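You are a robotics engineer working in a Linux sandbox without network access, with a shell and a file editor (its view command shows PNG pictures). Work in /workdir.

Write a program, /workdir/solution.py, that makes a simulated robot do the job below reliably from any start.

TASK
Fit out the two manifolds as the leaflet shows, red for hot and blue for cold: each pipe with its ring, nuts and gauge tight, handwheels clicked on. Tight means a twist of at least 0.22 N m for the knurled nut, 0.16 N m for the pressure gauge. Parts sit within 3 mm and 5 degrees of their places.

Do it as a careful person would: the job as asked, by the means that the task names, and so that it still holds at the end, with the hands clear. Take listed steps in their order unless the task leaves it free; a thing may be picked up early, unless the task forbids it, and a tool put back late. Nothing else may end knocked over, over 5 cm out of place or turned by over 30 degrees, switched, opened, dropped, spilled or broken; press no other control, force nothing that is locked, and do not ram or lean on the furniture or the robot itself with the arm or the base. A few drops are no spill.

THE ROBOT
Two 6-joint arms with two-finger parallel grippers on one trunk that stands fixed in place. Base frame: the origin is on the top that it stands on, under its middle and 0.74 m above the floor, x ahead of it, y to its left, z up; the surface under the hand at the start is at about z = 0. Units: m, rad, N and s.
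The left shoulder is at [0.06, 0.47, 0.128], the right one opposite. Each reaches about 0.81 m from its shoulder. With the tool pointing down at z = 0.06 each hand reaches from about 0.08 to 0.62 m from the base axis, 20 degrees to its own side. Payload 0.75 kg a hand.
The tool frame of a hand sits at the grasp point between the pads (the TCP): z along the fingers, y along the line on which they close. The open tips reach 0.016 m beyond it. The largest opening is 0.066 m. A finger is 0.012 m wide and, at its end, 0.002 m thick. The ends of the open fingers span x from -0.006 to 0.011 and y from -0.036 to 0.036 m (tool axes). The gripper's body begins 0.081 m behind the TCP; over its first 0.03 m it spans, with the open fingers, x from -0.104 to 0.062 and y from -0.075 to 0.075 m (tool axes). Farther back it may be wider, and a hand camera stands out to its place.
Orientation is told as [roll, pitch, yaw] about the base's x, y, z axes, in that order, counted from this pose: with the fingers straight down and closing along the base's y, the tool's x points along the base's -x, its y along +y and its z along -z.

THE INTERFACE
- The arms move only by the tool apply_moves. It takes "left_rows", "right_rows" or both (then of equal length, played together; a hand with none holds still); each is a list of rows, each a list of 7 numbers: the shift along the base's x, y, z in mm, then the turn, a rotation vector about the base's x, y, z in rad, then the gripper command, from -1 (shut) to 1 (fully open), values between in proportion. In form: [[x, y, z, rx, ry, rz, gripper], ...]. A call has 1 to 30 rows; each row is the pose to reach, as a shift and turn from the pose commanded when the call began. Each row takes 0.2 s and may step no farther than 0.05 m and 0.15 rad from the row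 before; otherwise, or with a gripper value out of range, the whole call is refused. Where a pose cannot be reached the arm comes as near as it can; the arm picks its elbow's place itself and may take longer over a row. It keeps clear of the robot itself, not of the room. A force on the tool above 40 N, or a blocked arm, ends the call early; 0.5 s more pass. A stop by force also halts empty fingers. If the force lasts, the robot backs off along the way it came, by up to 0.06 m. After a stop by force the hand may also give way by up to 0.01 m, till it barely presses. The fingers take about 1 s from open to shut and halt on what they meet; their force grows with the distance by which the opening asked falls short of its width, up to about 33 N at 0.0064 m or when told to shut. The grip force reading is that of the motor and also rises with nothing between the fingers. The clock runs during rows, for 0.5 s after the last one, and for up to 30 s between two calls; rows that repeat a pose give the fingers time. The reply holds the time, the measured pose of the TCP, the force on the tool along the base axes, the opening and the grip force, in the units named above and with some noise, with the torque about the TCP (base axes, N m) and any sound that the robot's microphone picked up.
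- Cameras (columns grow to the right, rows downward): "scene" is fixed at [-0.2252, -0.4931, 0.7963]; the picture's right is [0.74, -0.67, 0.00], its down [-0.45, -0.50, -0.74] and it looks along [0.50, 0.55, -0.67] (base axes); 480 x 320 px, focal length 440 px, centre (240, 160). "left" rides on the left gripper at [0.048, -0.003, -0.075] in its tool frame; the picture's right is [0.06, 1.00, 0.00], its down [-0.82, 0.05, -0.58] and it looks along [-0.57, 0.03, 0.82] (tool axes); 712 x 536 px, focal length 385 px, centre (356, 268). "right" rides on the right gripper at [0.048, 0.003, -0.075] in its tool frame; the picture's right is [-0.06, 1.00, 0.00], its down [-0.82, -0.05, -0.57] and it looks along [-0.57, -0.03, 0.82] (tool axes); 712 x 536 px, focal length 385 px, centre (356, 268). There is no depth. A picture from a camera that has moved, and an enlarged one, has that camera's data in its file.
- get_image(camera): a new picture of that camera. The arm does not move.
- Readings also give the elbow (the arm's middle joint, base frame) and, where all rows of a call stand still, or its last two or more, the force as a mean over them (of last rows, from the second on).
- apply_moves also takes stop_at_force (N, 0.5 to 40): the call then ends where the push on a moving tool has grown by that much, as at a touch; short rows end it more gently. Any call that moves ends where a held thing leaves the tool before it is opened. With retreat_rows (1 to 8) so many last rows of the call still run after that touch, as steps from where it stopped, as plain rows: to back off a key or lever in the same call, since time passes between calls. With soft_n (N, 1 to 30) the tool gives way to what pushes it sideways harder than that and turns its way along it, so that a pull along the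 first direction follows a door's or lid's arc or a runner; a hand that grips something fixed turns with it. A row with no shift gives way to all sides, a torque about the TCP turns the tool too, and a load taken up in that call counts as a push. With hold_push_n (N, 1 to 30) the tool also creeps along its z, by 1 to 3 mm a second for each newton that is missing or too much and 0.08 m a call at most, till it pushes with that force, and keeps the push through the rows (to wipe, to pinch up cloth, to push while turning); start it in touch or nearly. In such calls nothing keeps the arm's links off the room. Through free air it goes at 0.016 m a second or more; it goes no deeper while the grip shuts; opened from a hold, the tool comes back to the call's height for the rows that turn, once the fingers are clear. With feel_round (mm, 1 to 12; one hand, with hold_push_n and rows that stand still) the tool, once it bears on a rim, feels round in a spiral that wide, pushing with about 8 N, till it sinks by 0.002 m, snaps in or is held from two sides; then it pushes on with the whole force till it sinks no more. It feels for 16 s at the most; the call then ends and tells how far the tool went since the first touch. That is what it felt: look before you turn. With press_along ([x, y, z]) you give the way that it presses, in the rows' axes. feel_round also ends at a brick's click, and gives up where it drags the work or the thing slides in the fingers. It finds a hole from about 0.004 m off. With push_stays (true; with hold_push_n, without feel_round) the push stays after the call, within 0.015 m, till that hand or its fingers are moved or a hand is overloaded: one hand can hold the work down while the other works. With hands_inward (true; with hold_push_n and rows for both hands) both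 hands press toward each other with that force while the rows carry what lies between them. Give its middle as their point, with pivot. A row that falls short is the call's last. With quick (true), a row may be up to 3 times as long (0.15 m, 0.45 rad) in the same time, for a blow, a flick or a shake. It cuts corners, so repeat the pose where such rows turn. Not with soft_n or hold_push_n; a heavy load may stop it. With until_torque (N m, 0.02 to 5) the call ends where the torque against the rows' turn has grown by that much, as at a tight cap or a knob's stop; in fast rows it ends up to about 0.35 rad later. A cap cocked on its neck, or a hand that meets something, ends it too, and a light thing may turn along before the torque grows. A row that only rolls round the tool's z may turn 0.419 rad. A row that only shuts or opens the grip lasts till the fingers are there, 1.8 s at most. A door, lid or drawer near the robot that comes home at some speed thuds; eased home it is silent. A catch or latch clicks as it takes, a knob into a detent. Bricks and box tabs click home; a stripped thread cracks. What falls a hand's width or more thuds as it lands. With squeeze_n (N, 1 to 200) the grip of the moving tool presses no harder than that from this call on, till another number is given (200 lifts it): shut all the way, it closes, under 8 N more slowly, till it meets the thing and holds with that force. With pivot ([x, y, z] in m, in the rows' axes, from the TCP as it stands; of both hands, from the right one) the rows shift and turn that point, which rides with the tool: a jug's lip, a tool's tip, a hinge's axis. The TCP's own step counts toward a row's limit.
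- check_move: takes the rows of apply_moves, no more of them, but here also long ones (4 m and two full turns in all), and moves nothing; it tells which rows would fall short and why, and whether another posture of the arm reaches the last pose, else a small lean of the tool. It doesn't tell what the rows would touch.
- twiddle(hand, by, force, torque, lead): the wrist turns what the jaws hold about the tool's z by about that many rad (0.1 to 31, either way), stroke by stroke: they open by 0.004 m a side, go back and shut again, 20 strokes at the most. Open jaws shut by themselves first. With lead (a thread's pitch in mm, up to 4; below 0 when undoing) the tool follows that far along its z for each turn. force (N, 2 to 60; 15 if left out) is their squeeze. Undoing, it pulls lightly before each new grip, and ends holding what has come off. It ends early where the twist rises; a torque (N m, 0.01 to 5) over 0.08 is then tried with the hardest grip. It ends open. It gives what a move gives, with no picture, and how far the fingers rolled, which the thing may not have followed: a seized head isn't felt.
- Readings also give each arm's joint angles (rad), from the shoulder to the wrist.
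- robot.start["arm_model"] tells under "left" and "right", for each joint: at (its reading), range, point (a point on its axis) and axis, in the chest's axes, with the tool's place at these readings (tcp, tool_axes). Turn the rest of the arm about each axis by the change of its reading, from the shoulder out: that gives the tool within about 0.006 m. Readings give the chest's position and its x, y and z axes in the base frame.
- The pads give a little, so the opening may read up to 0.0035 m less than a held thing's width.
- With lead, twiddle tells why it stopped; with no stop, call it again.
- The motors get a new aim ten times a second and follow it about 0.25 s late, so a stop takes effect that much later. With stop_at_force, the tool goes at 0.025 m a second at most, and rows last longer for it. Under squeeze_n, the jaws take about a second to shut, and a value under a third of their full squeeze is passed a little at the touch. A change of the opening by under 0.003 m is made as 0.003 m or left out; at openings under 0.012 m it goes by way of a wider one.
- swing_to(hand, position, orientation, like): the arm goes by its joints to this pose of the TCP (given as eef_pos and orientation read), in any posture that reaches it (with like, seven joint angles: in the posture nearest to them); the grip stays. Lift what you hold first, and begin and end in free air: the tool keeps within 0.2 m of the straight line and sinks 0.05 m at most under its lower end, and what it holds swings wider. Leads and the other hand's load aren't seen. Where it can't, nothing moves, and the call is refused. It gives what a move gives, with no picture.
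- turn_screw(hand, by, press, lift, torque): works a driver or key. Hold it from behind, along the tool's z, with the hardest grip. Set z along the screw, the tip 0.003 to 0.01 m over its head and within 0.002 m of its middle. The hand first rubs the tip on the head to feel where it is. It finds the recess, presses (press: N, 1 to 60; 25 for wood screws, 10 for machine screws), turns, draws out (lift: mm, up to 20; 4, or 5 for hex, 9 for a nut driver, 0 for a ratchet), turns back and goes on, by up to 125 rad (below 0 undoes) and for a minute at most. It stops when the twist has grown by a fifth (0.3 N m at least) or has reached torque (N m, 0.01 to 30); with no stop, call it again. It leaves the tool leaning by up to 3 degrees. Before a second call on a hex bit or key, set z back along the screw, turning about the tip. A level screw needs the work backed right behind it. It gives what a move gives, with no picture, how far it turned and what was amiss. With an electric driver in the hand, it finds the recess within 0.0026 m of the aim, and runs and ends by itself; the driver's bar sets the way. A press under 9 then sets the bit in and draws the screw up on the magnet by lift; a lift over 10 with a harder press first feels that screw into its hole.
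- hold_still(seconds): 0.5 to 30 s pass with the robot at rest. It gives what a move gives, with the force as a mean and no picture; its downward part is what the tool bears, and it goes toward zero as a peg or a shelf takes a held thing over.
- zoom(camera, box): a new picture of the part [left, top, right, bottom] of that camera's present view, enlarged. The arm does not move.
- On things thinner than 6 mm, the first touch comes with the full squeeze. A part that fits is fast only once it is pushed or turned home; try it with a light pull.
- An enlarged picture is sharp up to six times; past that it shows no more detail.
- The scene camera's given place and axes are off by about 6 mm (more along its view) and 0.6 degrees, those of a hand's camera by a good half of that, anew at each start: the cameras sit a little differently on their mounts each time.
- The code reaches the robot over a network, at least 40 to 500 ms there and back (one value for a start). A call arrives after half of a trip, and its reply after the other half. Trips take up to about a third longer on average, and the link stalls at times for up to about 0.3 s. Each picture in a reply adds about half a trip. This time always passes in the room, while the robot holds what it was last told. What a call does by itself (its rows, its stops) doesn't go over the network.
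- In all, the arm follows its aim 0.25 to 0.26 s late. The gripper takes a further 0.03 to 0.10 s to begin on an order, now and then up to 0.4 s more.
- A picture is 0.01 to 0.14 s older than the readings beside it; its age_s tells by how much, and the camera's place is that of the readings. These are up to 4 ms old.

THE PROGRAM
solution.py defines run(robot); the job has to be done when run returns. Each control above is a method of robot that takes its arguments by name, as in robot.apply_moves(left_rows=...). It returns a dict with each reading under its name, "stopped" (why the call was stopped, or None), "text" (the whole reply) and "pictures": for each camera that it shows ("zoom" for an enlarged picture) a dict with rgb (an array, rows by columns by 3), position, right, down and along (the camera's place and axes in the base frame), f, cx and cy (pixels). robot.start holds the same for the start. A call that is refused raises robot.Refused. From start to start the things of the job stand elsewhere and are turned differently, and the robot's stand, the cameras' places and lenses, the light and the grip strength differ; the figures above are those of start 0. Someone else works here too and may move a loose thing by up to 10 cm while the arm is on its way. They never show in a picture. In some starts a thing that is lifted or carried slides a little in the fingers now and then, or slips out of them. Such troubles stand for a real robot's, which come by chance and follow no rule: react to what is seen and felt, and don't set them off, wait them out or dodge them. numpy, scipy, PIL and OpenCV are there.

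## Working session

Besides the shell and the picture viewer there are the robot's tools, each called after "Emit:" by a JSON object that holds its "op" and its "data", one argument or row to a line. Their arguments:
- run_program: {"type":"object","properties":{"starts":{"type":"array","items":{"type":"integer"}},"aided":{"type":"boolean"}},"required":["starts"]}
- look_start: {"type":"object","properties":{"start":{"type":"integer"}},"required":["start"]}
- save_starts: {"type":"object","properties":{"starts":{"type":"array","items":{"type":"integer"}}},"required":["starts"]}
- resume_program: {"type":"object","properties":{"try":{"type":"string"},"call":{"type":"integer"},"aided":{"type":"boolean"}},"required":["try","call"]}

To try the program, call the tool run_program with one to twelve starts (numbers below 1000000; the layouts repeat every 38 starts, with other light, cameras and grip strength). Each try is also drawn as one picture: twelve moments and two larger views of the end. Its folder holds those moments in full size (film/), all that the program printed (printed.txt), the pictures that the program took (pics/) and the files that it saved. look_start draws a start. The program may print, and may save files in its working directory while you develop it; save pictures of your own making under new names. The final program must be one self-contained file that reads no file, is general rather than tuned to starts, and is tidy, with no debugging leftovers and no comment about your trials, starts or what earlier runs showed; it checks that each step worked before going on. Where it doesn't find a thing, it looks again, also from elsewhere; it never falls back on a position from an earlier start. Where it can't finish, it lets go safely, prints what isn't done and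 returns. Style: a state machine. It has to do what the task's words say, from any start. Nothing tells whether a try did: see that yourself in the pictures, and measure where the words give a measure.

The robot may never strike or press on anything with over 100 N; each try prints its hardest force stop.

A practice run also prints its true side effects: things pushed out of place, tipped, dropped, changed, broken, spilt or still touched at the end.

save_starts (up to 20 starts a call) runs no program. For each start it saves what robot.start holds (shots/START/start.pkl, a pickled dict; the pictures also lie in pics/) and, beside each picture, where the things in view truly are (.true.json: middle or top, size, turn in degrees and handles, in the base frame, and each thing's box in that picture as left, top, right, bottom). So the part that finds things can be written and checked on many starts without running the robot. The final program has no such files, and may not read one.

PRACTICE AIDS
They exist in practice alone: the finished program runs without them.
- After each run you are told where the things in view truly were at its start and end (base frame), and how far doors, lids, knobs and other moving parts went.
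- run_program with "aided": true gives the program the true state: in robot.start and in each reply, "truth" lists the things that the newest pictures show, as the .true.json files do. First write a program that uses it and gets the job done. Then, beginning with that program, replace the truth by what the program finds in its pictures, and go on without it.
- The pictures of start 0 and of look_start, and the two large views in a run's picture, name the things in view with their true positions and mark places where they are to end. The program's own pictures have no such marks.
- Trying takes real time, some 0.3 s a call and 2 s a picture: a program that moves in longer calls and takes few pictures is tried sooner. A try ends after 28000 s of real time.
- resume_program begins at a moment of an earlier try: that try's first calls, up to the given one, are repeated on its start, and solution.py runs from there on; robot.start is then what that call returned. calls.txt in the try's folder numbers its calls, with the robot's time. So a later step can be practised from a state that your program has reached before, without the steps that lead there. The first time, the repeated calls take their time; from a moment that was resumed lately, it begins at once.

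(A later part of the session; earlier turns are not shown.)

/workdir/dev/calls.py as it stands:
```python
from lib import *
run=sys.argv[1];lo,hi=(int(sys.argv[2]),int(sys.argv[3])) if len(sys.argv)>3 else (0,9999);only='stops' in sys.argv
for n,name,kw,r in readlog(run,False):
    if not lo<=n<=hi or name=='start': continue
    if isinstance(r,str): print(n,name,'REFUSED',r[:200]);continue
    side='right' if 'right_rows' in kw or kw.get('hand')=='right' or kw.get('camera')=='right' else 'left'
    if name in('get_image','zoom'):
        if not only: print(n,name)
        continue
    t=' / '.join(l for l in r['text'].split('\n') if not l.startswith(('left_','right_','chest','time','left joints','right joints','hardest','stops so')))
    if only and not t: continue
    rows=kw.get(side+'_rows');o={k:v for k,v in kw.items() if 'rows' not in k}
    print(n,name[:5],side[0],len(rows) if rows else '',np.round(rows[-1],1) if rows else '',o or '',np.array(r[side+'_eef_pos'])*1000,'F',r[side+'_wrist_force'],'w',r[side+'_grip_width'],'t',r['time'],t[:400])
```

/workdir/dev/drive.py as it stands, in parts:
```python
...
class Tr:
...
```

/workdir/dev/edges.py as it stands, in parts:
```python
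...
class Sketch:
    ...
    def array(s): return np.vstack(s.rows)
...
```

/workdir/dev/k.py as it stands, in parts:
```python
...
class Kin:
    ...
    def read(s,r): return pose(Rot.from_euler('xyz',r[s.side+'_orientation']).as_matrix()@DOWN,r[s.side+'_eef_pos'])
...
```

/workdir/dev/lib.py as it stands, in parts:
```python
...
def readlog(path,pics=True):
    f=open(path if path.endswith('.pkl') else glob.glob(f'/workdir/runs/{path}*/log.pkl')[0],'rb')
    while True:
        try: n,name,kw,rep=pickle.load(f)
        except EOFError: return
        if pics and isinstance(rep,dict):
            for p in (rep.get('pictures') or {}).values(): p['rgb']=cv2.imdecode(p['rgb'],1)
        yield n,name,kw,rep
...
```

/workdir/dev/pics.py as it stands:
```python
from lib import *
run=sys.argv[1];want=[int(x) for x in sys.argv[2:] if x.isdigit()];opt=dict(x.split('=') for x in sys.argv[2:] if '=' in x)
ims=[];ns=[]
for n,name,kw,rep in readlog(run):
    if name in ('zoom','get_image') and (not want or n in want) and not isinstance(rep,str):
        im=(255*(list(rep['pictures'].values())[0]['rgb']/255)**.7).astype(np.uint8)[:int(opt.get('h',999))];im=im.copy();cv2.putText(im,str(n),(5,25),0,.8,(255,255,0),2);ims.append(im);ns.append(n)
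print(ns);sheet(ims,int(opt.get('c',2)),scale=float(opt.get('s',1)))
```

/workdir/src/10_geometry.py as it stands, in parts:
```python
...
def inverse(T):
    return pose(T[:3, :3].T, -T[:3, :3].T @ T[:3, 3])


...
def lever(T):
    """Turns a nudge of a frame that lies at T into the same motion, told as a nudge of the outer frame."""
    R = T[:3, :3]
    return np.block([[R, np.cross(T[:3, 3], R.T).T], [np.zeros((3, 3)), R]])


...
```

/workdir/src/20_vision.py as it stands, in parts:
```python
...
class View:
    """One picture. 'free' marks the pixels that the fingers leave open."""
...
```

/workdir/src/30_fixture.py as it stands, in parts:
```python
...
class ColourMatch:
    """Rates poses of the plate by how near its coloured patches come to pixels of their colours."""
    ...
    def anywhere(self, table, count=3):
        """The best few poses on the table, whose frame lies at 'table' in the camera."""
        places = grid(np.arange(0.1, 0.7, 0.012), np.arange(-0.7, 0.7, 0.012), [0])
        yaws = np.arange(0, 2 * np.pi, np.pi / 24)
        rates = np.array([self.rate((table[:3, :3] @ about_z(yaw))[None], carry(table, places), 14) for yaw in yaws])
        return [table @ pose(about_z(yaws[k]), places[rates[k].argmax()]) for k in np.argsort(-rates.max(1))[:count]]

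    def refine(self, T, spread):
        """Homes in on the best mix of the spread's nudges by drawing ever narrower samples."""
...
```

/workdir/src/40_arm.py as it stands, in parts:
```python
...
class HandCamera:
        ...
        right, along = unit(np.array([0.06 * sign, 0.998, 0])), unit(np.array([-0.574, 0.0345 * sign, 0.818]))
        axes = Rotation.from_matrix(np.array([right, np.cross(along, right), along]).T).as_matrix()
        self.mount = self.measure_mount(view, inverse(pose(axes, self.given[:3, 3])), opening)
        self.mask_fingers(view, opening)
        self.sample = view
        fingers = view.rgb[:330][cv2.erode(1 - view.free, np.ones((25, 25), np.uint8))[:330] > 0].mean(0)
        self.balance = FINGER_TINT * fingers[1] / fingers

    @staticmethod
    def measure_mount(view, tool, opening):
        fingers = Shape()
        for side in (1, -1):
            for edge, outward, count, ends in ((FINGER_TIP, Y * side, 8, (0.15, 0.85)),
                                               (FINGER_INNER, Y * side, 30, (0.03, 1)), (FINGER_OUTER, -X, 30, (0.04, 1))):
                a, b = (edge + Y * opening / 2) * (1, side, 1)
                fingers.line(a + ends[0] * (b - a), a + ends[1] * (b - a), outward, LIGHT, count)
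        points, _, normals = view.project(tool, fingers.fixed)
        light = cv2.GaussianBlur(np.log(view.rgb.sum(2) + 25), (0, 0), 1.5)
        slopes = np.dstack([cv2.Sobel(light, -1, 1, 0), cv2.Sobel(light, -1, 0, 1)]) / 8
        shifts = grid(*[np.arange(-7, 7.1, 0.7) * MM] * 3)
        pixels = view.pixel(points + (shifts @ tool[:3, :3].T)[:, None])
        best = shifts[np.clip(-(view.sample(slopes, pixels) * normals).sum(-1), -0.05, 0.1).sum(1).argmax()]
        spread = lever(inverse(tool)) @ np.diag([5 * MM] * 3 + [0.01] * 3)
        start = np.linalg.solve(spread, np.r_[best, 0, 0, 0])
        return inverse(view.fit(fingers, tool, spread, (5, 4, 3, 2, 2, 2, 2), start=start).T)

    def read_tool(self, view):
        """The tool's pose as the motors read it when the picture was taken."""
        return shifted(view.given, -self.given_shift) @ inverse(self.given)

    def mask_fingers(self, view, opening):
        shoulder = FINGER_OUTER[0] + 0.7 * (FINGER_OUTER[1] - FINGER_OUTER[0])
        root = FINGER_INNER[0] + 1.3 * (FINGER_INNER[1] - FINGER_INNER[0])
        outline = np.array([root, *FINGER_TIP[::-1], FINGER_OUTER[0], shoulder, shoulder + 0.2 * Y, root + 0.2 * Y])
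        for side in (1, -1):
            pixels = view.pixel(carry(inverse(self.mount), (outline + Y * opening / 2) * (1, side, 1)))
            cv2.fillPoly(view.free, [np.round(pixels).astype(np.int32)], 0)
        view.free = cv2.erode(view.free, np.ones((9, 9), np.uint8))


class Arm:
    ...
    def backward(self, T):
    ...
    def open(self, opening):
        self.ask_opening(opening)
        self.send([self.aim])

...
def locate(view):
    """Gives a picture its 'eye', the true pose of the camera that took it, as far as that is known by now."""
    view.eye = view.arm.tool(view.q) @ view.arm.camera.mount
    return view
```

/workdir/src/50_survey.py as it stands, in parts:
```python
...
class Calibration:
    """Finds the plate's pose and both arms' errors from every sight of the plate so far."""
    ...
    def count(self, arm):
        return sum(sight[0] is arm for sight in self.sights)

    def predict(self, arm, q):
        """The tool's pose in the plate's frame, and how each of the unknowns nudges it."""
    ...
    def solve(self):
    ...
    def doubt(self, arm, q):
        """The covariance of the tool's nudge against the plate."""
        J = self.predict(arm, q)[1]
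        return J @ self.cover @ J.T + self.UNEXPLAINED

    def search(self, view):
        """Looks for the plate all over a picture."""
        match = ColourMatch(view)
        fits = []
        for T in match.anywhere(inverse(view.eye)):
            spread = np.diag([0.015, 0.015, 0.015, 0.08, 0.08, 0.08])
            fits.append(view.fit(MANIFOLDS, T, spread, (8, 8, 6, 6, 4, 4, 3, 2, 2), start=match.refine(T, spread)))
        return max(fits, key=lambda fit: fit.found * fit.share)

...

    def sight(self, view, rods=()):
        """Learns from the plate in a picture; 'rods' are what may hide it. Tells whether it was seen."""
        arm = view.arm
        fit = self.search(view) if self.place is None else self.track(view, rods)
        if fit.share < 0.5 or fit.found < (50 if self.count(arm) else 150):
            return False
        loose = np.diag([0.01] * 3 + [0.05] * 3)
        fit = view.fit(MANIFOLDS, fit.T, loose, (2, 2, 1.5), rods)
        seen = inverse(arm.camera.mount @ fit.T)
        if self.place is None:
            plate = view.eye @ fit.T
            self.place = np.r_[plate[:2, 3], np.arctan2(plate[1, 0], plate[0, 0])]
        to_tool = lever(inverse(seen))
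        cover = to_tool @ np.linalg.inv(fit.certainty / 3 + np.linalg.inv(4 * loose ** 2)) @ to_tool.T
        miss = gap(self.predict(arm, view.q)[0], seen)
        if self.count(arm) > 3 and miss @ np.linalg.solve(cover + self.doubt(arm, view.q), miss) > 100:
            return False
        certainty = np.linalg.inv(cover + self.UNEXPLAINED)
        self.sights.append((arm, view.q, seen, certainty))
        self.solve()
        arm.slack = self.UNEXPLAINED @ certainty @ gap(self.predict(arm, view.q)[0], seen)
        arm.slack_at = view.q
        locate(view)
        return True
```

View /workdir/v/a.png

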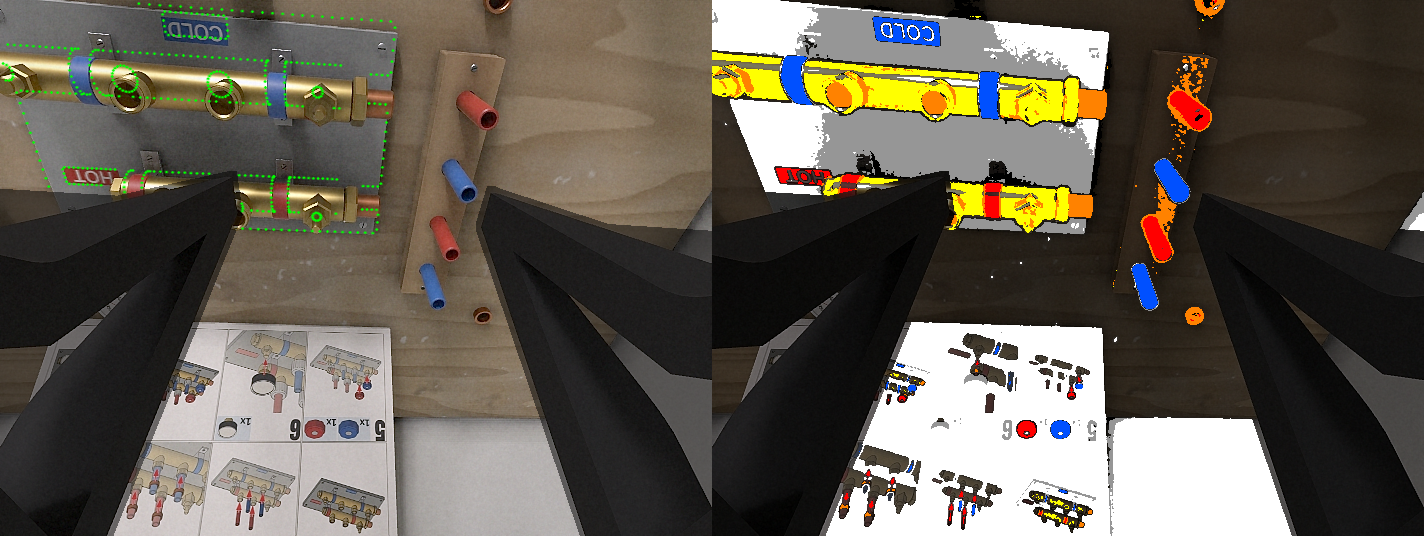

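```bash
cd /workdir && python3 - <<'E'
s=open('src/50_survey.py').read()
a=s.index('    def search(self');b=s.index('    def sight(self')
s=s[:a]+'''    @staticmethod
    def hunt(view, match, T, spread, rods=()):
        """Fits the plate from where its colours lie, and from places around that until a fit is good."""
        start, fits = match.refine(T, spread), []
        for shift in [(0, 0), (1, 0), (-1, 0), (0, 1), (0, -1)]:
            step = np.linalg.solve(spread, np.r_[0.008 * np.array(shift), 0, 0, 0, 0])
            fits.append(view.fit(MANIFOLDS, T, spread, (14, 10, 8, 6, 4, 4, 3, 2, 2), rods, start + step))
            if not 0.15 < fits[-1].share < 0.6:
                break
        return max(fits, key=lambda fit: fit.found * fit.share)

    def search(self, view):
        """Looks for the plate all over a picture."""
        match, spread = ColourMatch(view), np.diag([0.015, 0.015, 0.015, 0.08, 0.08, 0.08])
        fits = [self.hunt(view, match, T, spread) for T in match.anywhere(inverse(view.eye))]
        return max(fits, key=lambda fit: fit.found * fit.share)

    def track(self, view, rods):
        """Looks for the plate where it should be."""
        tool = self.predict(view.arm, view.q)[0]
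        T = inverse(tool @ view.arm.camera.mount)
        spread = 2 * lever(tool) @ np.linalg.cholesky(self.doubt(view.arm, view.q))
        fit = view.fit(MANIFOLDS, T, spread, (10, 8, 6, 4, 3, 2, 2), rods)
        if 0 < fit.share < 0.6 and self.count(view.arm) < 5:
            fit = max(fit, self.hunt(view, ColourMatch(view), T, spread, rods), key=lambda f: f.found * f.share)
        return fit

'''+s[b:]
open('src/50_survey.py','w').write(s)
E
cd dev && python3 - <<'E'
from drive import *
for i in [1,2,5,9,11,14,23,25,27,33,34,36]:
    log=list(readlog(f'/workdir/runs/021_start{i}/log.pkl'))
    class R: start=log[0][3];Refused=Exception
    arms=[Arm(R,s) for s in ('left','right')];cal=Calibration(arms);out=[];t0=time.time()
    for n,name,kw,rep in log:
        if name=='get_image':
            a=arms[kw['camera']=='right'];v=View(rep['pictures'][a.side],a.camera.balance);a.camera.mask_fingers(v,.0659);v.arm=a;v.q=a.backward(a.camera.read_tool(v));locate(v)
            ok=cal.sight(v);f=Tr.fits[-1];out.append(f"{'' if ok else 'X'}{f.found}/{f.share:.2f}")
    print(i,' '.join(out),f'{time.time()-t0:.1f}s')
E
```

```text
Traceback (most recent call last):
  File "<stdin>", line 9, in <module>
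  File "/workdir/dev/drive.py", line 95, in sight
    if not ok and f.found>40: Tr.say(f'   nosight {Tr.robot.n} {f.found} {f.share:.2f}')
                                                   ^^^^^^^^^^
AttributeError: 'NoneType' object has no attribute 'n'
```

```bash
cd /workdir/dev && sed -i 's/if not ok and f.found>40: Tr.say/if Tr.f and not ok and f.found>40: Tr.say/' drive.py && cat > sights.py <<'E'
from drive import *
for i in [1,2,5,9,11,14,23,25,27,33,34,36]:
    log=list(readlog(f'/workdir/runs/021_start{i}/log.pkl'))
    class R: start=log[0][3];Refused=Exception
    arms=[Arm(R,s) for s in ('left','right')];cal=Calibration(arms);out=[];t0=time.time()
    for n,name,kw,rep in log:
        if name=='get_image':
            a=arms[kw['camera']=='right'];v=View(rep['pictures'][a.side],a.camera.balance);a.camera.mask_fingers(v,.0659);v.arm=a;v.q=a.backward(a.camera.read_tool(v));locate(v)
            ok=cal.sight(v);f=Tr.fits[-1];out.append(f"{'' if ok else 'X'}{f.found}/{f.share:.2f}")
    print(i,' '.join(out),f'{time.time()-t0:.1f}s')
E
python3 sights.py
```

```text
1 401/0.92 496/0.94 473/0.96 361/0.86 340/0.93 263/0.83 432/0.91 263/0.91 X0/0.00 X96/0.70 252/0.73 X38/0.97 X37/0.73 343/0.75 1.9s
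2 471/0.91 423/0.88 405/0.91 423/0.88 307/0.96 368/0.90 467/0.92 193/0.97 X0/0.00 X10/0.91 351/0.79 367/0.76 429/0.88 427/0.88 1.8s
5 465/0.92 377/0.96 490/0.95 270/0.86 213/0.89 405/0.84 294/0.95 398/0.87 X0/0.00 368/0.77 352/0.78 279/0.82 340/0.70 X21/0.91 1.7s
9 462/0.97 466/0.95 364/0.94 273/0.81 428/0.93 254/0.80 255/0.98 434/0.91 X0/0.00 413/0.86 188/0.71 374/0.81 X17/0.94 439/0.89 1.7s
11 442/0.88 522/0.94 519/0.93 203/0.80 247/0.82 189/0.94 159/0.95 409/0.85 X0/0.00 X26/0.81 235/0.87 374/0.82 371/0.76 378/0.77 1.6s
14 435/0.94 371/0.94 458/0.94 248/0.93 381/0.87 213/0.92 383/0.94 347/0.84 X0/0.00 X87/0.77 X68/0.69 X0/0.00 368/0.77 83/0.73 1.9s
23 446/0.91 515/0.94 176/0.86 459/0.95 515/0.94 89/0.92 259/0.90 65/0.98 X0/0.00 310/0.84 377/0.84 409/0.85 370/0.76 426/0.83 1.9s
25 449/0.88 495/0.93 482/0.90 X43/0.65 291/0.97 378/0.85 58/1.00 344/0.82 X0/0.00 292/0.84 323/0.87 367/0.81 362/0.75 419/0.87 1.8s
27 446/0.87 373/0.94 387/0.87 415/0.86 307/0.94 333/0.90 213/0.91 222/0.94 X0/0.00 386/0.79 X21/0.78 356/0.74 355/0.79 386/0.83 1.9s
33 430/0.87 526/0.94 505/0.91 145/0.80 336/0.85 193/0.91 335/0.79 366/0.97 X0/0.00 X28/0.80 X27/0.71 321/0.73 362/0.78 312/0.73 1.9s
34 444/0.87 523/0.93 512/0.93 X44/0.73 330/0.85 196/0.95 133/0.95 400/0.89 X0/0.00 425/0.85 401/0.86 376/0.79 65/0.72 398/0.83 1.9s
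36 391/0.91 522/0.96 356/0.85 301/0.93 377/0.83 394/0.88 414/0.86 241/0.97 X0/0.00 204/0.77 73/0.74 63/0.57 427/0.87 236/0.74 2.3s
```

Emit:
{"op": "run_program", "data": {
  "starts": [0,2],
  "aided": true
}}

```text
start 0: the program ran to its end; ended at 1205 s after 722 calls; force stops 0; side effects: none; picture: runs/022_start0/film.png
truly, at the start (base frame, m): pipe stub middle [0.265, 0.315, 0.044], turned -90.0 degrees; copper ring middle [0.214, 0.367, 0.005], turned -176.0 degrees; pipe stub middle [0.385, 0.315, 0.044], turned -90.0 degrees; copper ring middle [0.262, 0.271, 0.005], turned -174.0 degrees; pipe stub middle [0.445, 0.315, 0.044], turned -90.0 degrees; copper ring middle [0.099, 0.284, 0.005], turned 104.0 degrees; pipe stub middle [0.325, 0.315, 0.044], turned -90.0 degrees; copper ring middle [0.499, 0.126, 0.005], turned -166.0 degrees; knurled nut middle [0.114, -0.122, 0.013], turned -5.0 degrees; knurled nut middle [0.409, -0.127, 0.013], turned -133.0 degrees; knurled nut middle [0.167, -0.053, 0.013], turned -20.0 degrees; knurled nut middle [0.494, -0.293, 0.013], turned 101.0 degrees; valve handwheel middle [0.143, 0.104, 0.01], turned 97.0 degrees; valve handwheel middle [0.451, 0.021, 0.01], turned -101.0 degrees; pressure gauge middle [0.312, -0.114, 0.019], turned 99.0 degrees; subpanel cover middle [0.403, -0.46, 0.016], turned -180.0 degrees
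truly, at the end (base frame, m): pipe stub middle [0.361, 0.12, 0.1], turned -120.0 degrees; pipe stub middle [0.361, 0.055, 0.1], turned -132.0 degrees; pipe stub middle [0.269, 0.055, 0.1], turned -136.0 degrees; pipe stub middle [0.269, 0.12, 0.1], turned -119.0 degrees; knurled nut middle [0.361, 0.12, 0.082], turned 16.0 degrees; knurled nut middle [0.269, 0.055, 0.082], turned -85.0 degrees; knurled nut middle [0.361, 0.055, 0.082], turned 44.0 degrees; knurled nut middle [0.269, 0.12, 0.082], turned 125.0 degrees; valve handwheel middle [0.361, 0.19, 0.09], turned 129.0 degrees; valve handwheel middle [0.269, 0.19, 0.09], turned -40.0 degrees; pressure gauge middle [0.269, -0.025, 0.087], turned -97.0 degrees; subpanel cover middle [0.403, -0.46, 0.016], turned -180.0 degrees; cable entry middle [0.225, -0.34, 0.017], turned -90.0 degrees; breaker schedule card middle [0.622, -0.405, 0.059], turned -90.0 degrees
t 1205.0 calls 722 events 129:grasp:the fingers missed | 133:approach>search

start 2: the program ran to its end; ended at 1221 s after 723 calls; force stops 0; side effects: none; picture: runs/022_start2/film.png
truly, at the start (base frame, m): pipe stub middle [0.265, 0.415, 0.044], turned -90.0 degrees; copper ring middle [0.247, 0.501, 0.005], turned -136.0 degrees; pipe stub middle [0.385, 0.415, 0.044], turned -90.0 degrees; copper ring middle [0.477, 0.29, 0.005], turned 71.0 degrees; pipe stub middle [0.445, 0.415, 0.044], turned -90.0 degrees; pipe stub middle [0.325, 0.415, 0.044], turned -90.0 degrees; copper ring middle [0.507, 0.374, 0.005], turned 42.0 degrees; knurled nut middle [0.409, -0.103, 0.013], turned -6.0 degrees; knurled nut middle [0.293, -0.212, 0.013], turned 169.0 degrees; knurled nut middle [0.157, 0.139, 0.013], turned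 88.0 degrees; knurled nut middle [0.346, -0.058, 0.013], turned -94.0 degrees; valve handwheel middle [0.113, -0.008, 0.01], turned -122.0 degrees; valve handwheel middle [0.437, 0.158, 0.01], turned -161.0 degrees; pressure gauge middle [0.494, -0.135, 0.019], turned -63.0 degrees; neutral bar middle [0.225, -0.415, 0.012], turned 0.0 degrees; cable entry middle [0.225, -0.31, 0.017], turned -90.0 degrees
truly, at the end (base frame, m): pipe stub middle [0.361, 0.22, 0.1], turned -136.0 degrees; pipe stub middle [0.361, 0.156, 0.1], turned -124.0 degrees; pipe stub middle [0.269, 0.155, 0.1], turned -135.0 degrees; pipe stub middle [0.269, 0.22, 0.1], turned -125.0 degrees; knurled nut middle [0.269, 0.155, 0.082], turned -30.0 degrees; knurled nut middle [0.269, 0.22, 0.082], turned 27.0 degrees; knurled nut middle [0.361, 0.155, 0.082], turned -102.0 degrees; knurled nut middle [0.361, 0.22, 0.082], turned 149.0 degrees; valve handwheel middle [0.361, 0.29, 0.09], turned 162.0 degrees; valve handwheel middle [0.269, 0.29, 0.09], turned -116.0 degrees; pressure gauge middle [0.269, 0.075, 0.087], turned -86.0 degrees; neutral bar middle [0.225, -0.415, 0.012], turned 0.0 degrees; subpanel cover middle [0.403, -0.36, 0.016], turned -180.0 degrees; cable entry middle [0.225, -0.31, 0.017], turned -90.0 degrees; cable entry middle [0.225, -0.24, 0.017], turned -90.0 degrees; breaker schedule card middle [0.622, -0.305, 0.059], turned -90.0 degrees
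t 1220.4 calls 723 events 29:search>search | 401:tighten:it is not tight | 459:grasp:something is in the way
```

```bash
cd /workdir; cp -r src src_v1; grep -v -E "^[0-9]+ t[0-9]+ (CARRY|RELEASE|GRASP|APPROACH|AIM|INSERT|CHECK)" runs/022_start0/trace.txt | cut -c1-150 | head -215
```

```text
0 t0 FIND_PLATE l 
3 t5 SURVEY l 
25 t54 SEARCH r 
   found red pipe [384.8 314.1 44.0] lean 0.0 s 0.73
   found red pipe [265.1 315.0 44.0] lean 0.0 s 0.73
   found blue pipe [444.6 313.9 44.0] lean 0.0 s 0.78
   found blue pipe [324.7 314.6 44.0] lean 0.0 s 0.77
   found ring [497.3 124.9 4.5] lean 0.0 s 0.77
   found ring [214.9 366.9 4.5] lean 0.0 s 0.65
   found ring [261.9 269.1 16.5] lean 0.0 s 0.64
   found ring [98.5 284.7 4.5] lean 0.0 s 0.64
   found nut [164.7 -53.8 12.5] lean 0.0 s 0.88
   found nut [112.6 -121.6 12.5] lean 0.0 s 0.80
   found nut [492.6 -291.6 12.5] lean 0.0 s 0.70
   found nut [406.5 -126.6 12.5] lean 0.0 s 0.69
   found red handwheel [141.4 104.0 9.5] lean 0.0 s 0.98
   found blue handwheel [449.6 20.1 9.5] lean 0.0 s 0.97
   found gauge [310.3 -113.8 19.0] lean 0.0 s 0.72
29 t63 CHOOSE r red pipe on the hot manifold
   left [384.8 314.1 44.0] tilt 0.00 q [-0.4 0.1 1.9 0.0 1.1 -0.2] crowd 0.1
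   examine 32 red pipe s 0.83 moved [-0.2 -0.5 -1.7] T-me [0.4 0.8 1.7] tilt 0
   miss [0.8 -0.1 0.6] w 0.0143 hold [2.5 0.0 24.4]
   hold 37 share 0.92 shift [0.6 0.0 -0.8] turn 0.3 T-me [-0.2 0.4 -0.0] tilt 0
   entry [0.0 0.0 0.0] slack [0.3 0.6 -0.0] tilt 0.01 q5 0.2
   foot [-0.4 -0.6 0.8] F 6.9
   examine 49 red pipe s 0.85 moved [0.0 -0.5 0.2] T-me [0.0 0.5 -0.2] tilt 0
49 t102 CHOOSE l red pipe on the hot manifold
   left [265.1 315.0 44.0] tilt 0.00 q [-0.6 -0.2 2.3 0.0 1.0 -0.1] crowd 0.1
   nosight 51 43 0.86
   examine 51 red pipe s 0.81 moved [-1.0 0.0 -0.4] T-me [1.2 -0.4 0.4] tilt 0
   miss [0.4 -0.7 0.3] w 0.0144 hold [3.1 0.0 24.7]
   hold 56 share 0.89 shift [0.2 0.1 -0.7] turn 0.4 T-me [0.5 -0.2 -1.3] tilt 0
   entry [0.0 0.0 0.0] slack [0.0 0.4 -0.1] tilt 0.00 q5 0.2
   foot [0.1 -1.0 0.4] F 16.8
   examine 68 red pipe s 0.91 moved [-0.1 -0.4 0.3] T-me [0.1 0.4 -0.3] tilt 0
68 t132 CHOOSE l blue pipe on the cold manifold
   left [444.6 313.9 44.0] tilt 0.00 q [-0.4 0.3 1.7 0.0 1.1 -0.1] crowd 0.1
   examine 70 blue pipe s 0.87 moved [-0.3 0.1 -1.0] T-me [1.0 -0.2 1.0] tilt 0
   miss [-0.1 0.2 -0.4] w 0.0143 hold [3.6 -0.0 25.4]
   hold 75 share 0.89 shift [0.5 -0.0 -0.8] turn 0.2 T-me [-0.0 -0.7 -1.4] tilt 0
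   entry [0.0 0.0 0.0] slack [0.2 0.5 0.5] tilt 0.00 q5 -0.0
   foot [-0.4 -0.4 1.0] F 17.6
   examine 87 blue pipe s 0.91 moved [-0.6 0.3 1.0] T-me [0.5 -0.3 -1.0] tilt 0
87 t163 CHOOSE l blue pipe on the cold manifold
   left [324.7 314.6 44.0] tilt 0.00 q [-0.5 -0.0 2.1 0.0 1.0 -0.0] crowd 0.1
   examine 89 blue pipe s 0.87 moved [-1.1 0.3 -0.1] T-me [1.4 -0.4 0.1] tilt 0
   miss [0.5 -1.2 -0.9] w 0.0144 hold [2.9 0.0 25.9]
   hold 95 share 0.91 shift [0.1 0.2 -0.7] turn 1.0 T-me [0.2 -0.9 -0.7] tilt 1
   entry [0.0 0.0 0.0] slack [-0.1 0.1 0.3] tilt 0.00 q5 0.1
   foot [0.5 -0.8 1.0] F 17.6
   examine 104 blue pipe s 0.93 moved [-0.9 0.8 1.4] T-me [1.0 -0.8 -1.4] tilt 0
104 t190 CHOOSE l ring on the hot manifold
   left [214.9 366.9 4.5] tilt 0.00 q [-0.6 -0.3 2.6 -0.0 0.8 0.2] crowd 0.1
   nosight 106 44 0.85
   examine 106 ring s 0.95 moved [-1.6 -0.4 -0.9] T-me [0.8 0.3 1.4] tilt 0
   miss [0.3 -0.8 -0.8] w 0.0207 hold [3.2 0.0 13.7]
   hold 111 share 0.98 shift [-0.4 0.1 -0.8] turn 1.9 T-me [-0.1 0.2 -0.2] tilt 1
   entry [0.2 -0.4 0.2] slack [-0.3 -0.3 0.2] tilt 0.00 q5 -1.9
   foot [-0.9 -1.5 -0.2] F 14.1
   examine 121 ring s 0.75 moved [-0.5 -0.9 0.1] T-me [-0.5 -0.2 0.4] tilt 0
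121 t223 CHOOSE l ring on the hot manifold
   left [98.5 284.7 4.5] tilt 0.20 q [-1.4 -0.1 2.5 -0.0 0.9 -0.0] crowd 0.1
   examine 124 ring s 0.90 moved [0.5 -1.4 -0.6] T-me [0.1 0.7 1.1] tilt 0
   !! HALT 129 the fingers missed
131 t245 CHOOSE l ring on the hot manifold
   left [99.0 283.3 3.9] tilt 0.00 q [-1.4 -0.2 2.6 -0.0 0.8 0.5] crowd 0.1
   examine 133 ring s 0.00 moved [-0.0 0.0 -0.0] T-me [60.0 -47.5 1.1] tilt 0
133 t248 SEARCH l 
   found ring [160.0 235.5 4.5] lean 0.0 s 0.80
137 t255 CHOOSE l ring on the hot manifold
   left [160.0 235.5 4.5] tilt 0.00 q [-1.2 -0.0 2.4 -0.0 0.8 0.4] crowd 0.2
   examine 139 ring s 0.94 moved [-2.3 -0.5 -0.2] T-me [1.9 0.8 0.7] tilt 0
   miss [-0.4 0.0 0.3] w 0.0213 hold [3.9 0.0 12.7]
   hold 144 share 0.62 shift [0.2 0.0 -0.6] turn 2.2 T-me [0.4 1.4 -0.3] tilt 0
   entry [-0.2 -1.3 0.1] slack [-0.7 0.3 0.1] tilt 0.00 q5 0.7
   foot [-1.2 -0.7 -0.8] F 18.3
   examine 156 ring s 0.76 moved [-0.3 0.8 0.0] T-me [0.3 0.1 0.5] tilt 0
156 t287 CHOOSE l ring on the cold manifold
   left [497.3 124.9 4.5] tilt 0.40 q [-0.8 0.6 1.4 0.4 0.9 -1.0] crowd 0.5
   examine 158 ring s 0.92 moved [-0.1 -1.5 -0.3] T-me [1.8 1.1 0.8] tilt 0
   miss [-0.4 -2.0 -2.2] w 0.0207 hold [5.2 0.0 16.2]
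   hold 164 share 0.70 shift [0.2 0.1 0.3] turn 1.7 T-me [-0.2 -0.1 -0.7] tilt 0
   entry [0.2 0.0 0.4] slack [0.1 0.5 0.6] tilt 0.40 q5 -1.7
   foot [-0.6 -1.1 0.3] F 15.6
   examine 174 ring s 0.69 moved [-0.0 -0.9 -0.6] T-me [0.0 -0.1 1.1] tilt 0
174 t321 CHOOSE l ring on the cold manifold
   left [261.9 269.1 16.5] tilt 0.20 q [-0.7 -0.1 2.4 -0.2 0.7 0.7] crowd 1.7
   examine 176 ring s 0.72 moved [0.6 2.8 -7.6] T-me [0.1 -1.7 -3.9] tilt 0
176 t329 CHOOSE l ring on the cold manifold
   left [262.4 271.9 8.9] tilt 0.20 q [-0.7 -0.0 2.4 -0.3 0.7 1.1] crowd 1.7
   examine 178 ring s 0.75 moved [0.5 -1.5 -3.3] T-me [-0.4 -0.4 -0.6] tilt 0
   miss [-0.1 1.0 -1.6] w 0.0211 hold [4.0 -0.0 14.6]
   hold 184 share 0.87 shift [-1.5 0.1 1.6] turn 2.5 T-me [-0.1 0.7 1.1] tilt 0
   entry [-0.5 0.2 -0.0] slack [0.2 0.3 0.1] tilt 0.20 q5 0.6
   foot [-0.5 -0.2 -0.5] F 15.6
   examine 192 ring s 0.61 moved [-0.0 0.3 -0.2] T-me [0.0 -0.2 0.7] tilt 0
192 t357 CHOOSE l nut on the hot manifold
   left [164.7 -53.8 12.5] tilt 0.00 q [-1.4 0.8 1.1 0.0 1.3 -0.8] crowd 0.2
   examine 194 nut s 0.90 moved [0.5 -1.3 1.2] T-me [0.9 1.6 -0.7] tilt 0
   miss [0.5 0.7 -1.0] w 0.0315 hold [3.0 -0.0 10.1]
   hold 200 share 0.71 shift [2.4 -0.0 -3.2] turn 2.9 T-me [0.5 1.7 -1.4] tilt 1
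   entry [0.1 -0.4 0.1] slack [-0.0 -0.3 0.1] tilt 0.00 q5 -1.9
   foot [-1.2 -1.9 1.5] F 8.6
211 t391 SCREW l 
   stroke to 2.71 w 0.0315 off [-0.4 -0.5 98.1]
   stroke to 2.71 w 0.0317 off [-2.1 0.4 97.8]
   stroke to 2.70 w 0.0317 off [-1.1 0.1 101.8]
   stroke to 1.14 w 0.0262 off [7.4 12.1 99.0]
249 t460 TIGHTEN l 
 0.29 0.26 0.32 0.34 0.20 0.37 0.39 0.35 0.34 0.37 0.33 0.42 0.31 0.29 0.34 0.41 0.36 0.41 0.46 0.36 0.43 0.46281 t493 CHECK l 
   examine 283 nut s 0.35 moved [2.7 1.7 1.2] T-me [-2.7 -1.7 -1.4] tilt 0
283 t497 CHOOSE l nut on the hot manifold
   left [112.6 -121.6 12.5] tilt 0.20 q [-1.4 0.9 0.8 -0.2 1.3 1.0] crowd 0.1
   examine 285 nut s 0.95 moved [-2.1 -2.4 2.1] T-me [2.4 1.8 -1.6] tilt 0
   miss [1.8 -0.7 2.7] w 0.0315 hold [1.3 0.0 6.4]
   hold 291 share 0.82 shift [0.9 -0.1 -1.8] turn 0.5 T-me [-0.5 -0.1 -0.5] tilt 0
   entry [-0.5 0.8 0.1] slack [0.1 0.2 -0.1] tilt 0.20 q5 1.1
   foot [-0.6 0.2 0.2] F 12.3
298 t524 SCREW l 
   stroke to 2.72 w 0.0315 off [-1.5 -0.1 96.0]
   stroke to 2.71 w 0.0315 off [-1.7 0.1 93.1]
   stroke to 2.71 w 0.0315 off [-2.0 0.3 93.5]
   stroke to 0.70 w 0.0319 off [-0.5 -1.3 94.4]
327 t579 TIGHTEN l 
 0.35 0.36 0.39 0.31 0.43 0.32 0.43 0.38 0.47 0.33 0.42 0.35 0.43 0.44351 t604 CHECK l 
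   examine 353 nut s 0.25 moved [0.6 2.7 0.6] T-me [-0.6 -2.7 -0.8] tilt 0
   examine 355 nut s 0.37 moved [3.1 -0.5 0.6] T-me [-3.1 0.5 -0.8] tilt 0
355 t613 CHOOSE l nut on the cold manifold
   left [406.5 -126.6 12.5] tilt 0.60 q [-1.0 1.0 0.8 -0.2 0.8 0.4] crowd 0.5
   examine 358 nut s 0.67 moved [-0.6 -3.2 0.6] T-me [2.0 1.3 -0.1] tilt 0
   miss [-0.3 -0.8 -0.9] w 0.0319 hold [2.7 0.0 10.3]
   hold 364 share 0.66 shift [-0.8 0.0 -1.3] turn 0.1 T-me [-0.9 -0.9 -1.0] tilt 0
   entry [0.4 0.2 0.2] slack [0.1 0.6 0.5] tilt 0.60 q5 -1.8
   foot [-0.9 -0.7 1.2] F 6.2
375 t650 SCREW l 
   stroke to 2.71 w 0.0325 off [-1.8 0.2 96.9]
   stroke to 2.70 w 0.0317 off [-2.2 0.4 97.1]
   stroke to 2.71 w 0.0315 off [-0.9 0.0 97.0]
   stroke to 1.47 w 0.0283 off [10.1 6.3 99.9]
420 t725 TIGHTEN l 
 0.32 0.38 0.32 0.39 0.35 0.33 0.36 0.32 0.22 0.17 0.21 0.20 0.25 0.28 0.30 0.33 0.38 0.37 0.36 0.40 0.38 0.40 0.44 0.39 0.44 0.41 0.44 0.43458 t763 C
   examine 460 nut s 0.72 moved [-0.1 0.1 -0.3] T-me [0.0 -0.1 0.1] tilt 0
460 t767 CHOOSE l nut on the cold manifold
   right [492.6 -291.6 12.5] tilt 0.20 q [0.5 0.6 1.4 -0.2 1.3 -0.8] crowd 0.1
   examine 463 nut s 0.86 moved [0.4 -0.3 -6.1] T-me [-0.9 -2.8 6.6] tilt 0
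   miss [1.1 -0.5 0.4] w 0.0319 hold [2.7 0.0 8.7]
466 t784 SET_DOWN r 
   hold 468 share 0.64 shift [2.8 -0.1 -2.5] turn 5.4 T-me [2.5 0.4 -2.1] tilt 1
472 t796 CHOOSE r nut on the cold manifold
   left [160.7 12.0 12.5] tilt 0.00 q [-1.4 0.5 1.5 0.0 1.1 -0.0] crowd 0.2
   examine 475 nut s 0.94 moved [1.7 -1.1 1.1] T-me [0.9 1.7 -0.6] tilt 0
   miss [1.4 2.6 2.4] w 0.0317 hold [2.1 -0.0 6.5]
   hold 480 share 0.59 shift [1.3 0.1 -2.6] turn 2.1 T-me [0.4 -1.1 -1.5] tilt 0
   entry [-0.1 0.7 0.3] slack [0.0 -0.1 0.1] tilt 0.00 q5 0.1
   foot [-0.5 -1.0 1.9] F 1.8
488 t830 SCREW l 
   stroke to 2.70 w 0.0312 off [3.8 -3.2 97.1]
   stroke to 2.71 w 0.0315 off [-0.4 -0.6 94.1]
   stroke to 2.70 w 0.0325 off [-1.0 -0.2 95.2]
   stroke to 2.70 w 0.0325 off [-0.2 -0.4 96.0]
   stroke to -1.30 w 0.0321 off [-4.2 -1.9 96.3]
542 t918 TIGHTEN l 
 0.26 0.34 0.33 0.36 0.38 0.40 0.40 0.38 0.38 0.37 0.43 0.35 0.47 0.36 0.49 0.40 0.47 0.39 0.51 0.45572 t949 CHECK l 
   examine 574 nut s 0.60 moved [0.5 0.1 -0.7] T-me [-0.5 -0.1 0.5] tilt 0
574 t952 CHOOSE l red handwheel on the hot manifold
   left [141.4 104.0 9.5] tilt 0.20 q [-1.3 0.2 2.1 -0.1 0.7 0.3] crowd 0.7
   examine 576 red handwheel s 0.79 moved [0.5 -3.1 1.4] T-me [0.8 2.8 -0.9] tilt 0
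   miss [0.7 4.0 -0.8] w 0.0428 hold [3.0 -0.0 12.7]
   hold 582 share 0.70 shift [-0.4 0.0 -1.9] turn 1.2 T-me [-0.2 -0.3 -1.1] tilt 1
   entry [0.0 0.0 0.0] slack [-0.4 0.3 -0.6] tilt 0.20 q5 0.4
   foot [0.0 0.1 1.1] F 11.2
593 t986 PRESS l 
   examine 605 red handwheel s 0.33 moved [-0.0 -0.3 0.5] T-me [0.0 0.3 0.0] tilt 0
605 t1002 CHOOSE l blue handwheel on the cold manifold
   left [449.6 20.1 9.5] tilt 0.20 q [-0.8 1.0 0.6 -0.2 1.4 1.3] crowd 2.2
   examine 607 blue handwheel s 0.85 moved [-0.1 -2.2 0.0] T-me [0.9 1.6 0.5] tilt 0
   miss [1.5 -2.8 3.2] w 0.0409 hold [2.1 0.0 8.8]
   hold 613 share 0.78 shift [0.0 -0.0 0.1] turn 1.2 T-me [0.3 0.1 -0.3] tilt 1
   entry [0.0 0.0 0.0] slack [0.3 0.2 0.1] tilt 0.19 q5 0.2
   foot [-0.4 -0.5 0.7] F 14.7
620 t1030 PRESS l 
   examine 631 blue handwheel s 0.33 moved [0.1 -0.1 0.4] T-me [-0.1 0.1 0.1] tilt 0
631 t1046 CHOOSE l gauge on the cold manifold
   right [310.3 -113.8 19.0] tilt 0.00 q [1.0 0.4 1.7 0.0 1.1 -0.6] crowd 0.1
   examine 634 gauge s 0.64 moved [1.0 -0.9 1.8] T-me [-0.3 0.4 -1.8] tilt 0
   miss [-0.1 -0.2 -0.2] w 0.0483 hold [3.5 0.0 16.2]
637 t1060 SET_DOWN r 
   hold 639 share 0.75 shift [0.1 0.0 1.1] turn 1.7 T-me [2.0 0.4 -2.7] tilt 1
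643 t1071 CHOOSE r gauge on the cold manifold
   left [162.7 11.9 19.0] tilt 0.00 q [-1.4 0.5 1.5 0.0 1.1 -0.0] crowd 0.2
   examine 646 gauge s 0.53 moved [0.9 -3.4 -1.7] T-me [1.9 3.7 1.7] tilt 0
   miss [-0.4 0.7 0.3] w 0.0485 hold [3.9 -0.0 15.7]
   hold 651 share 0.47 shift [0.9 0.3 -1.3] turn 1.4 T-me [-0.3 0.9 2.2] tilt 1
   entry [0.0 0.0 0.0] slack [0.5 0.5 0.5] tilt 0.00 q5 0.2
   foot [0.0 -0.6 -1.8] F 12.8
659 t1102 SCREW l 
   stroke to 2.71 w 0.0488 off [-1.4 0.3 110.6]
   stroke to 2.71 w 0.0488 off [-1.1 0.3 115.4]
   stroke to 2.71 w 0.0488 off [-1.3 0.1 108.6]
   stroke to 2.71 w 0.0488 off [-2.1 0.5 102.0]
   stroke to -1.82 w 0.0485 off [-0.7 -0.2 111.2]
703 t1180 TIGHTEN l 
 0.27 0.30 0.29 0.32 0.29 0.32 0.31 0.30 0.34 0.32719 t1197 CHECK l 
   examine 721 gauge s 0.77 moved [-0.1 -0.3 2.7] T-me [0.1 0.3 -2.7] tilt 0
721 t1199 CHOOSE l 
721 t1199 FINISH l 
cpu {'find_plate': 1, 'survey': 2, 'search': 7, 'choose': 13, 'approach': 4, 'grasp': 0, 'carry': 1, 'aim': 4, 'insert': 1, 'release': 0, 'check': 4, 
```

View /workdir/runs/022_start0/film.png

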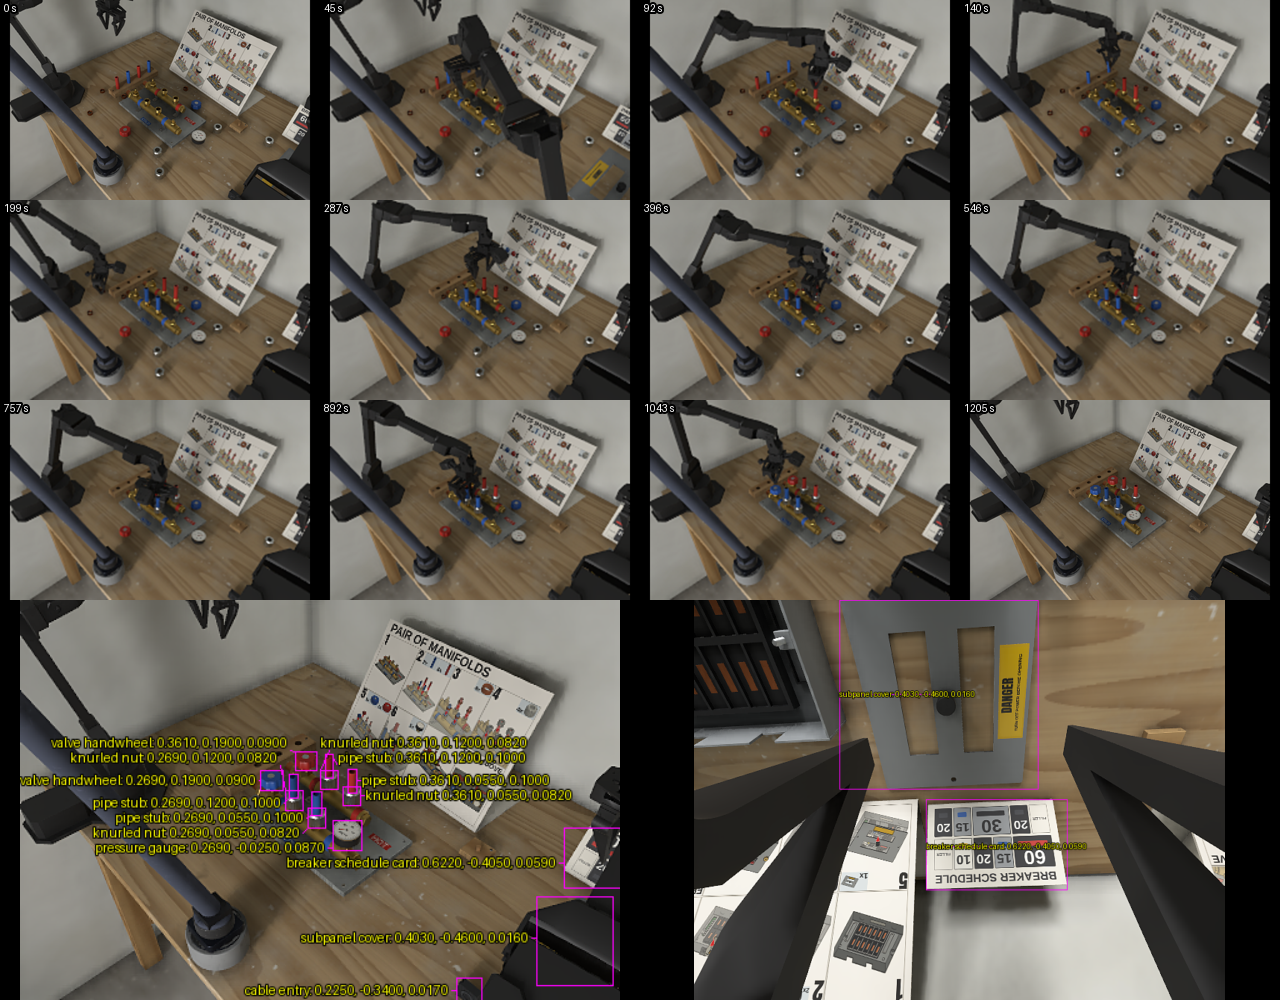

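```bash
cd /workdir/dev && python3 calls.py 022_start0 123 133 | cut -c1-200; python3 calls.py 022_start0 575 580 | cut -c1-200; grep -E "stroke to [-01]|^ 0\.|HALT|SCREW" ../runs/022_start2/trace.txt | cut -c1-330; tail -1 ../runs/022_start2/trace.txt; python3 pics.py 022_start0 124 133 283 353 605 651 c=3 s=.65 h=420
```

```text
123 apply l 10 [   2.3   -5.3 -168.4    0.    -0.     0.     0.1]  [ 94.5 276.   66.7] F [-0.7, -1.5, 2.8] w 0.0369 t 234.1 
124 get_image
125 apply l 6 [  0.6   3.6 -50.6   0.   -0.    0.    0.1]  [ 95.4 276.6  18.7] F [-0.1, -1.3, 11.7] w 0.0369 t 236.5 
126 apply l 2 [-0.6 -2.6  4.2 -0.  -0.   0.   0.1]  [ 95.3 276.7  18.8] F [3.5, -10.7, 0.8] w 0.0365 t 237.7 
127 apply l 1 [ 0.7 -2.4  0.3  0.   0.  -0.   0.1]  [ 95.2 276.6  18.8] F [-0.4, 4.9, -2.2] w 0.0369 t 238.7 
128 apply l 1 [ 0.  0.  0.  0.  0.  0. -1.] {'squeeze_n': 200} [ 95.3 276.   19.1] F [-2.7, 7.2, -2.2] w 0.0 t 240.2 
129 apply l 1 [0.  0.  0.  0.  0.  0.  0.1]  [ 95.2 275.6  19.3] F [-1.3, 5.2, -2.3] w 0.037 t 241.6 
130 apply l 1 [-0.1 -1.1  0.5 -0.   0.   0.   0.1]  [ 95.2 275.5  19.4] F [-0.6, 7.0, -2.0] w 0.037 t 242.6 
131 apply l 6 [-0.8 -0.  48.3 -0.   0.  -0.   0.1]  [ 94.4 274.4  65.8] F [0.9, 0.3, -5.6] w 0.037 t 244.6 
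132 apply l 9 [-1.9  6.6 -4.  -0.2 -0.  -0.5  0.1]  [ 92.6 279.5  63.7] F [3.5, -9.6, 1.0] w 0.037 t 248.3 
133 get_image
575 apply l 26 [-116.5   -8.6 -105.6   -0.2   -0.3   -1.8    0.7]  [139.3 110.6  74.1] F [-2.3, 1.1, 1.3] w 0.0568 t 959.4 
576 get_image
577 apply l 6 [  4.1  -6.4 -52.    0.   -0.    0.    0.7]  [145.2 102.8  26.9] F [1.0, -1.9, 6.5] w 0.0568 t 961.9 
578 apply l 2 [-0.8 -0.4  0.4 -0.   0.  -0.   0.7]  [144.2 103.5  25.8] F [0.8, 0.4, 4.7] w 0.0568 t 963.1 
579 apply l 1 [ 3.7 -2.2  6.9 -0.  -0.   0.   0.7]  [145.  104.4  25.6] F [-3.4, 7.8, -3.6] w 0.0568 t 964.1 
580 apply l 1 [ 0.  0.  0.  0.  0.  0. -1.] {'squeeze_n': 200} [146.2 103.4  26.4] F [-1.3, 4.0, -0.8] w 0.0428 t 966.0 
192 t378 SCREW l 
 0.16 0.28 0.24 0.41 0.31 0.37 0.45 0.30 0.39 0.39 0.42 0.30 0.42 0.46249 t464 CHECK l 
265 t495 SCREW l 
 0.39 0.39 0.28 0.43 0.27 0.50 0.36 0.41 0.41 0.44 0.38 0.37 0.43 0.37 0.39 0.52 0.47330 t593 CHECK l 
345 t622 SCREW l 
 -0.05 -0.04 0.00 -0.02 -0.03 -0.00 0.03 0.02 0.01 0.02 0.02 -0.00 -0.04   !! HALT 401 it is not tight
403 t713 SCREW l 
   stroke to -0.93 w 0.0278 off [-12.8 -0.5 94.8]
 0.04 0.06 0.08 0.11 0.18 0.17 0.22 0.25 0.26 0.25 0.33 0.30 0.30 0.34 0.35 0.34 0.31 0.37 0.44 0.36 0.37 0.41 0.37 0.42 0.46 0.41 0.43 0.47453 t769 CHECK l 
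   !! HALT 459 something is in the way
493 t856 SCREW l 
   stroke to 1.88 w 0.0292 off [8.7 4.3 97.5]
 0.08 0.16 0.22 0.21 0.37 0.31 0.34 0.25 0.29 0.36 0.29 0.27 0.36 0.32 0.28 0.35 0.37 0.30 0.37 0.34 0.35 0.35 0.42 0.36 0.43 0.39 0.42 0.33 0.43 0.38 0.43 0.40 0.46 0.39 0.44 0.40 0.42 0.43 0.38 0.46 0.37 0.40 0.40 0.38 0.44 0.42 0.43585 t975 CHECK l 
672 t1136 SCREW l 
   stroke to 0.83 w 0.0488 off [0.5 0.8 109.4]
 0.27 0.30 0.37 0.26 0.25 0.33 0.32 0.34 0.32720 t1213 CHECK l 
cpu {'find_plate': 1, 'survey': 2, 'search': 12, 'choose': 12, 'approach': 4, 'grasp': 0, 'carry': 1, 'aim': 4, 'insert': 1, 'release': 0, 'check': 3, 'screw': 1, 'tighten': 1, 'set_down': 1, 'press': 0, 'finish': 0} MB 181
[124, 133, 283, 353, 605, 651]
```

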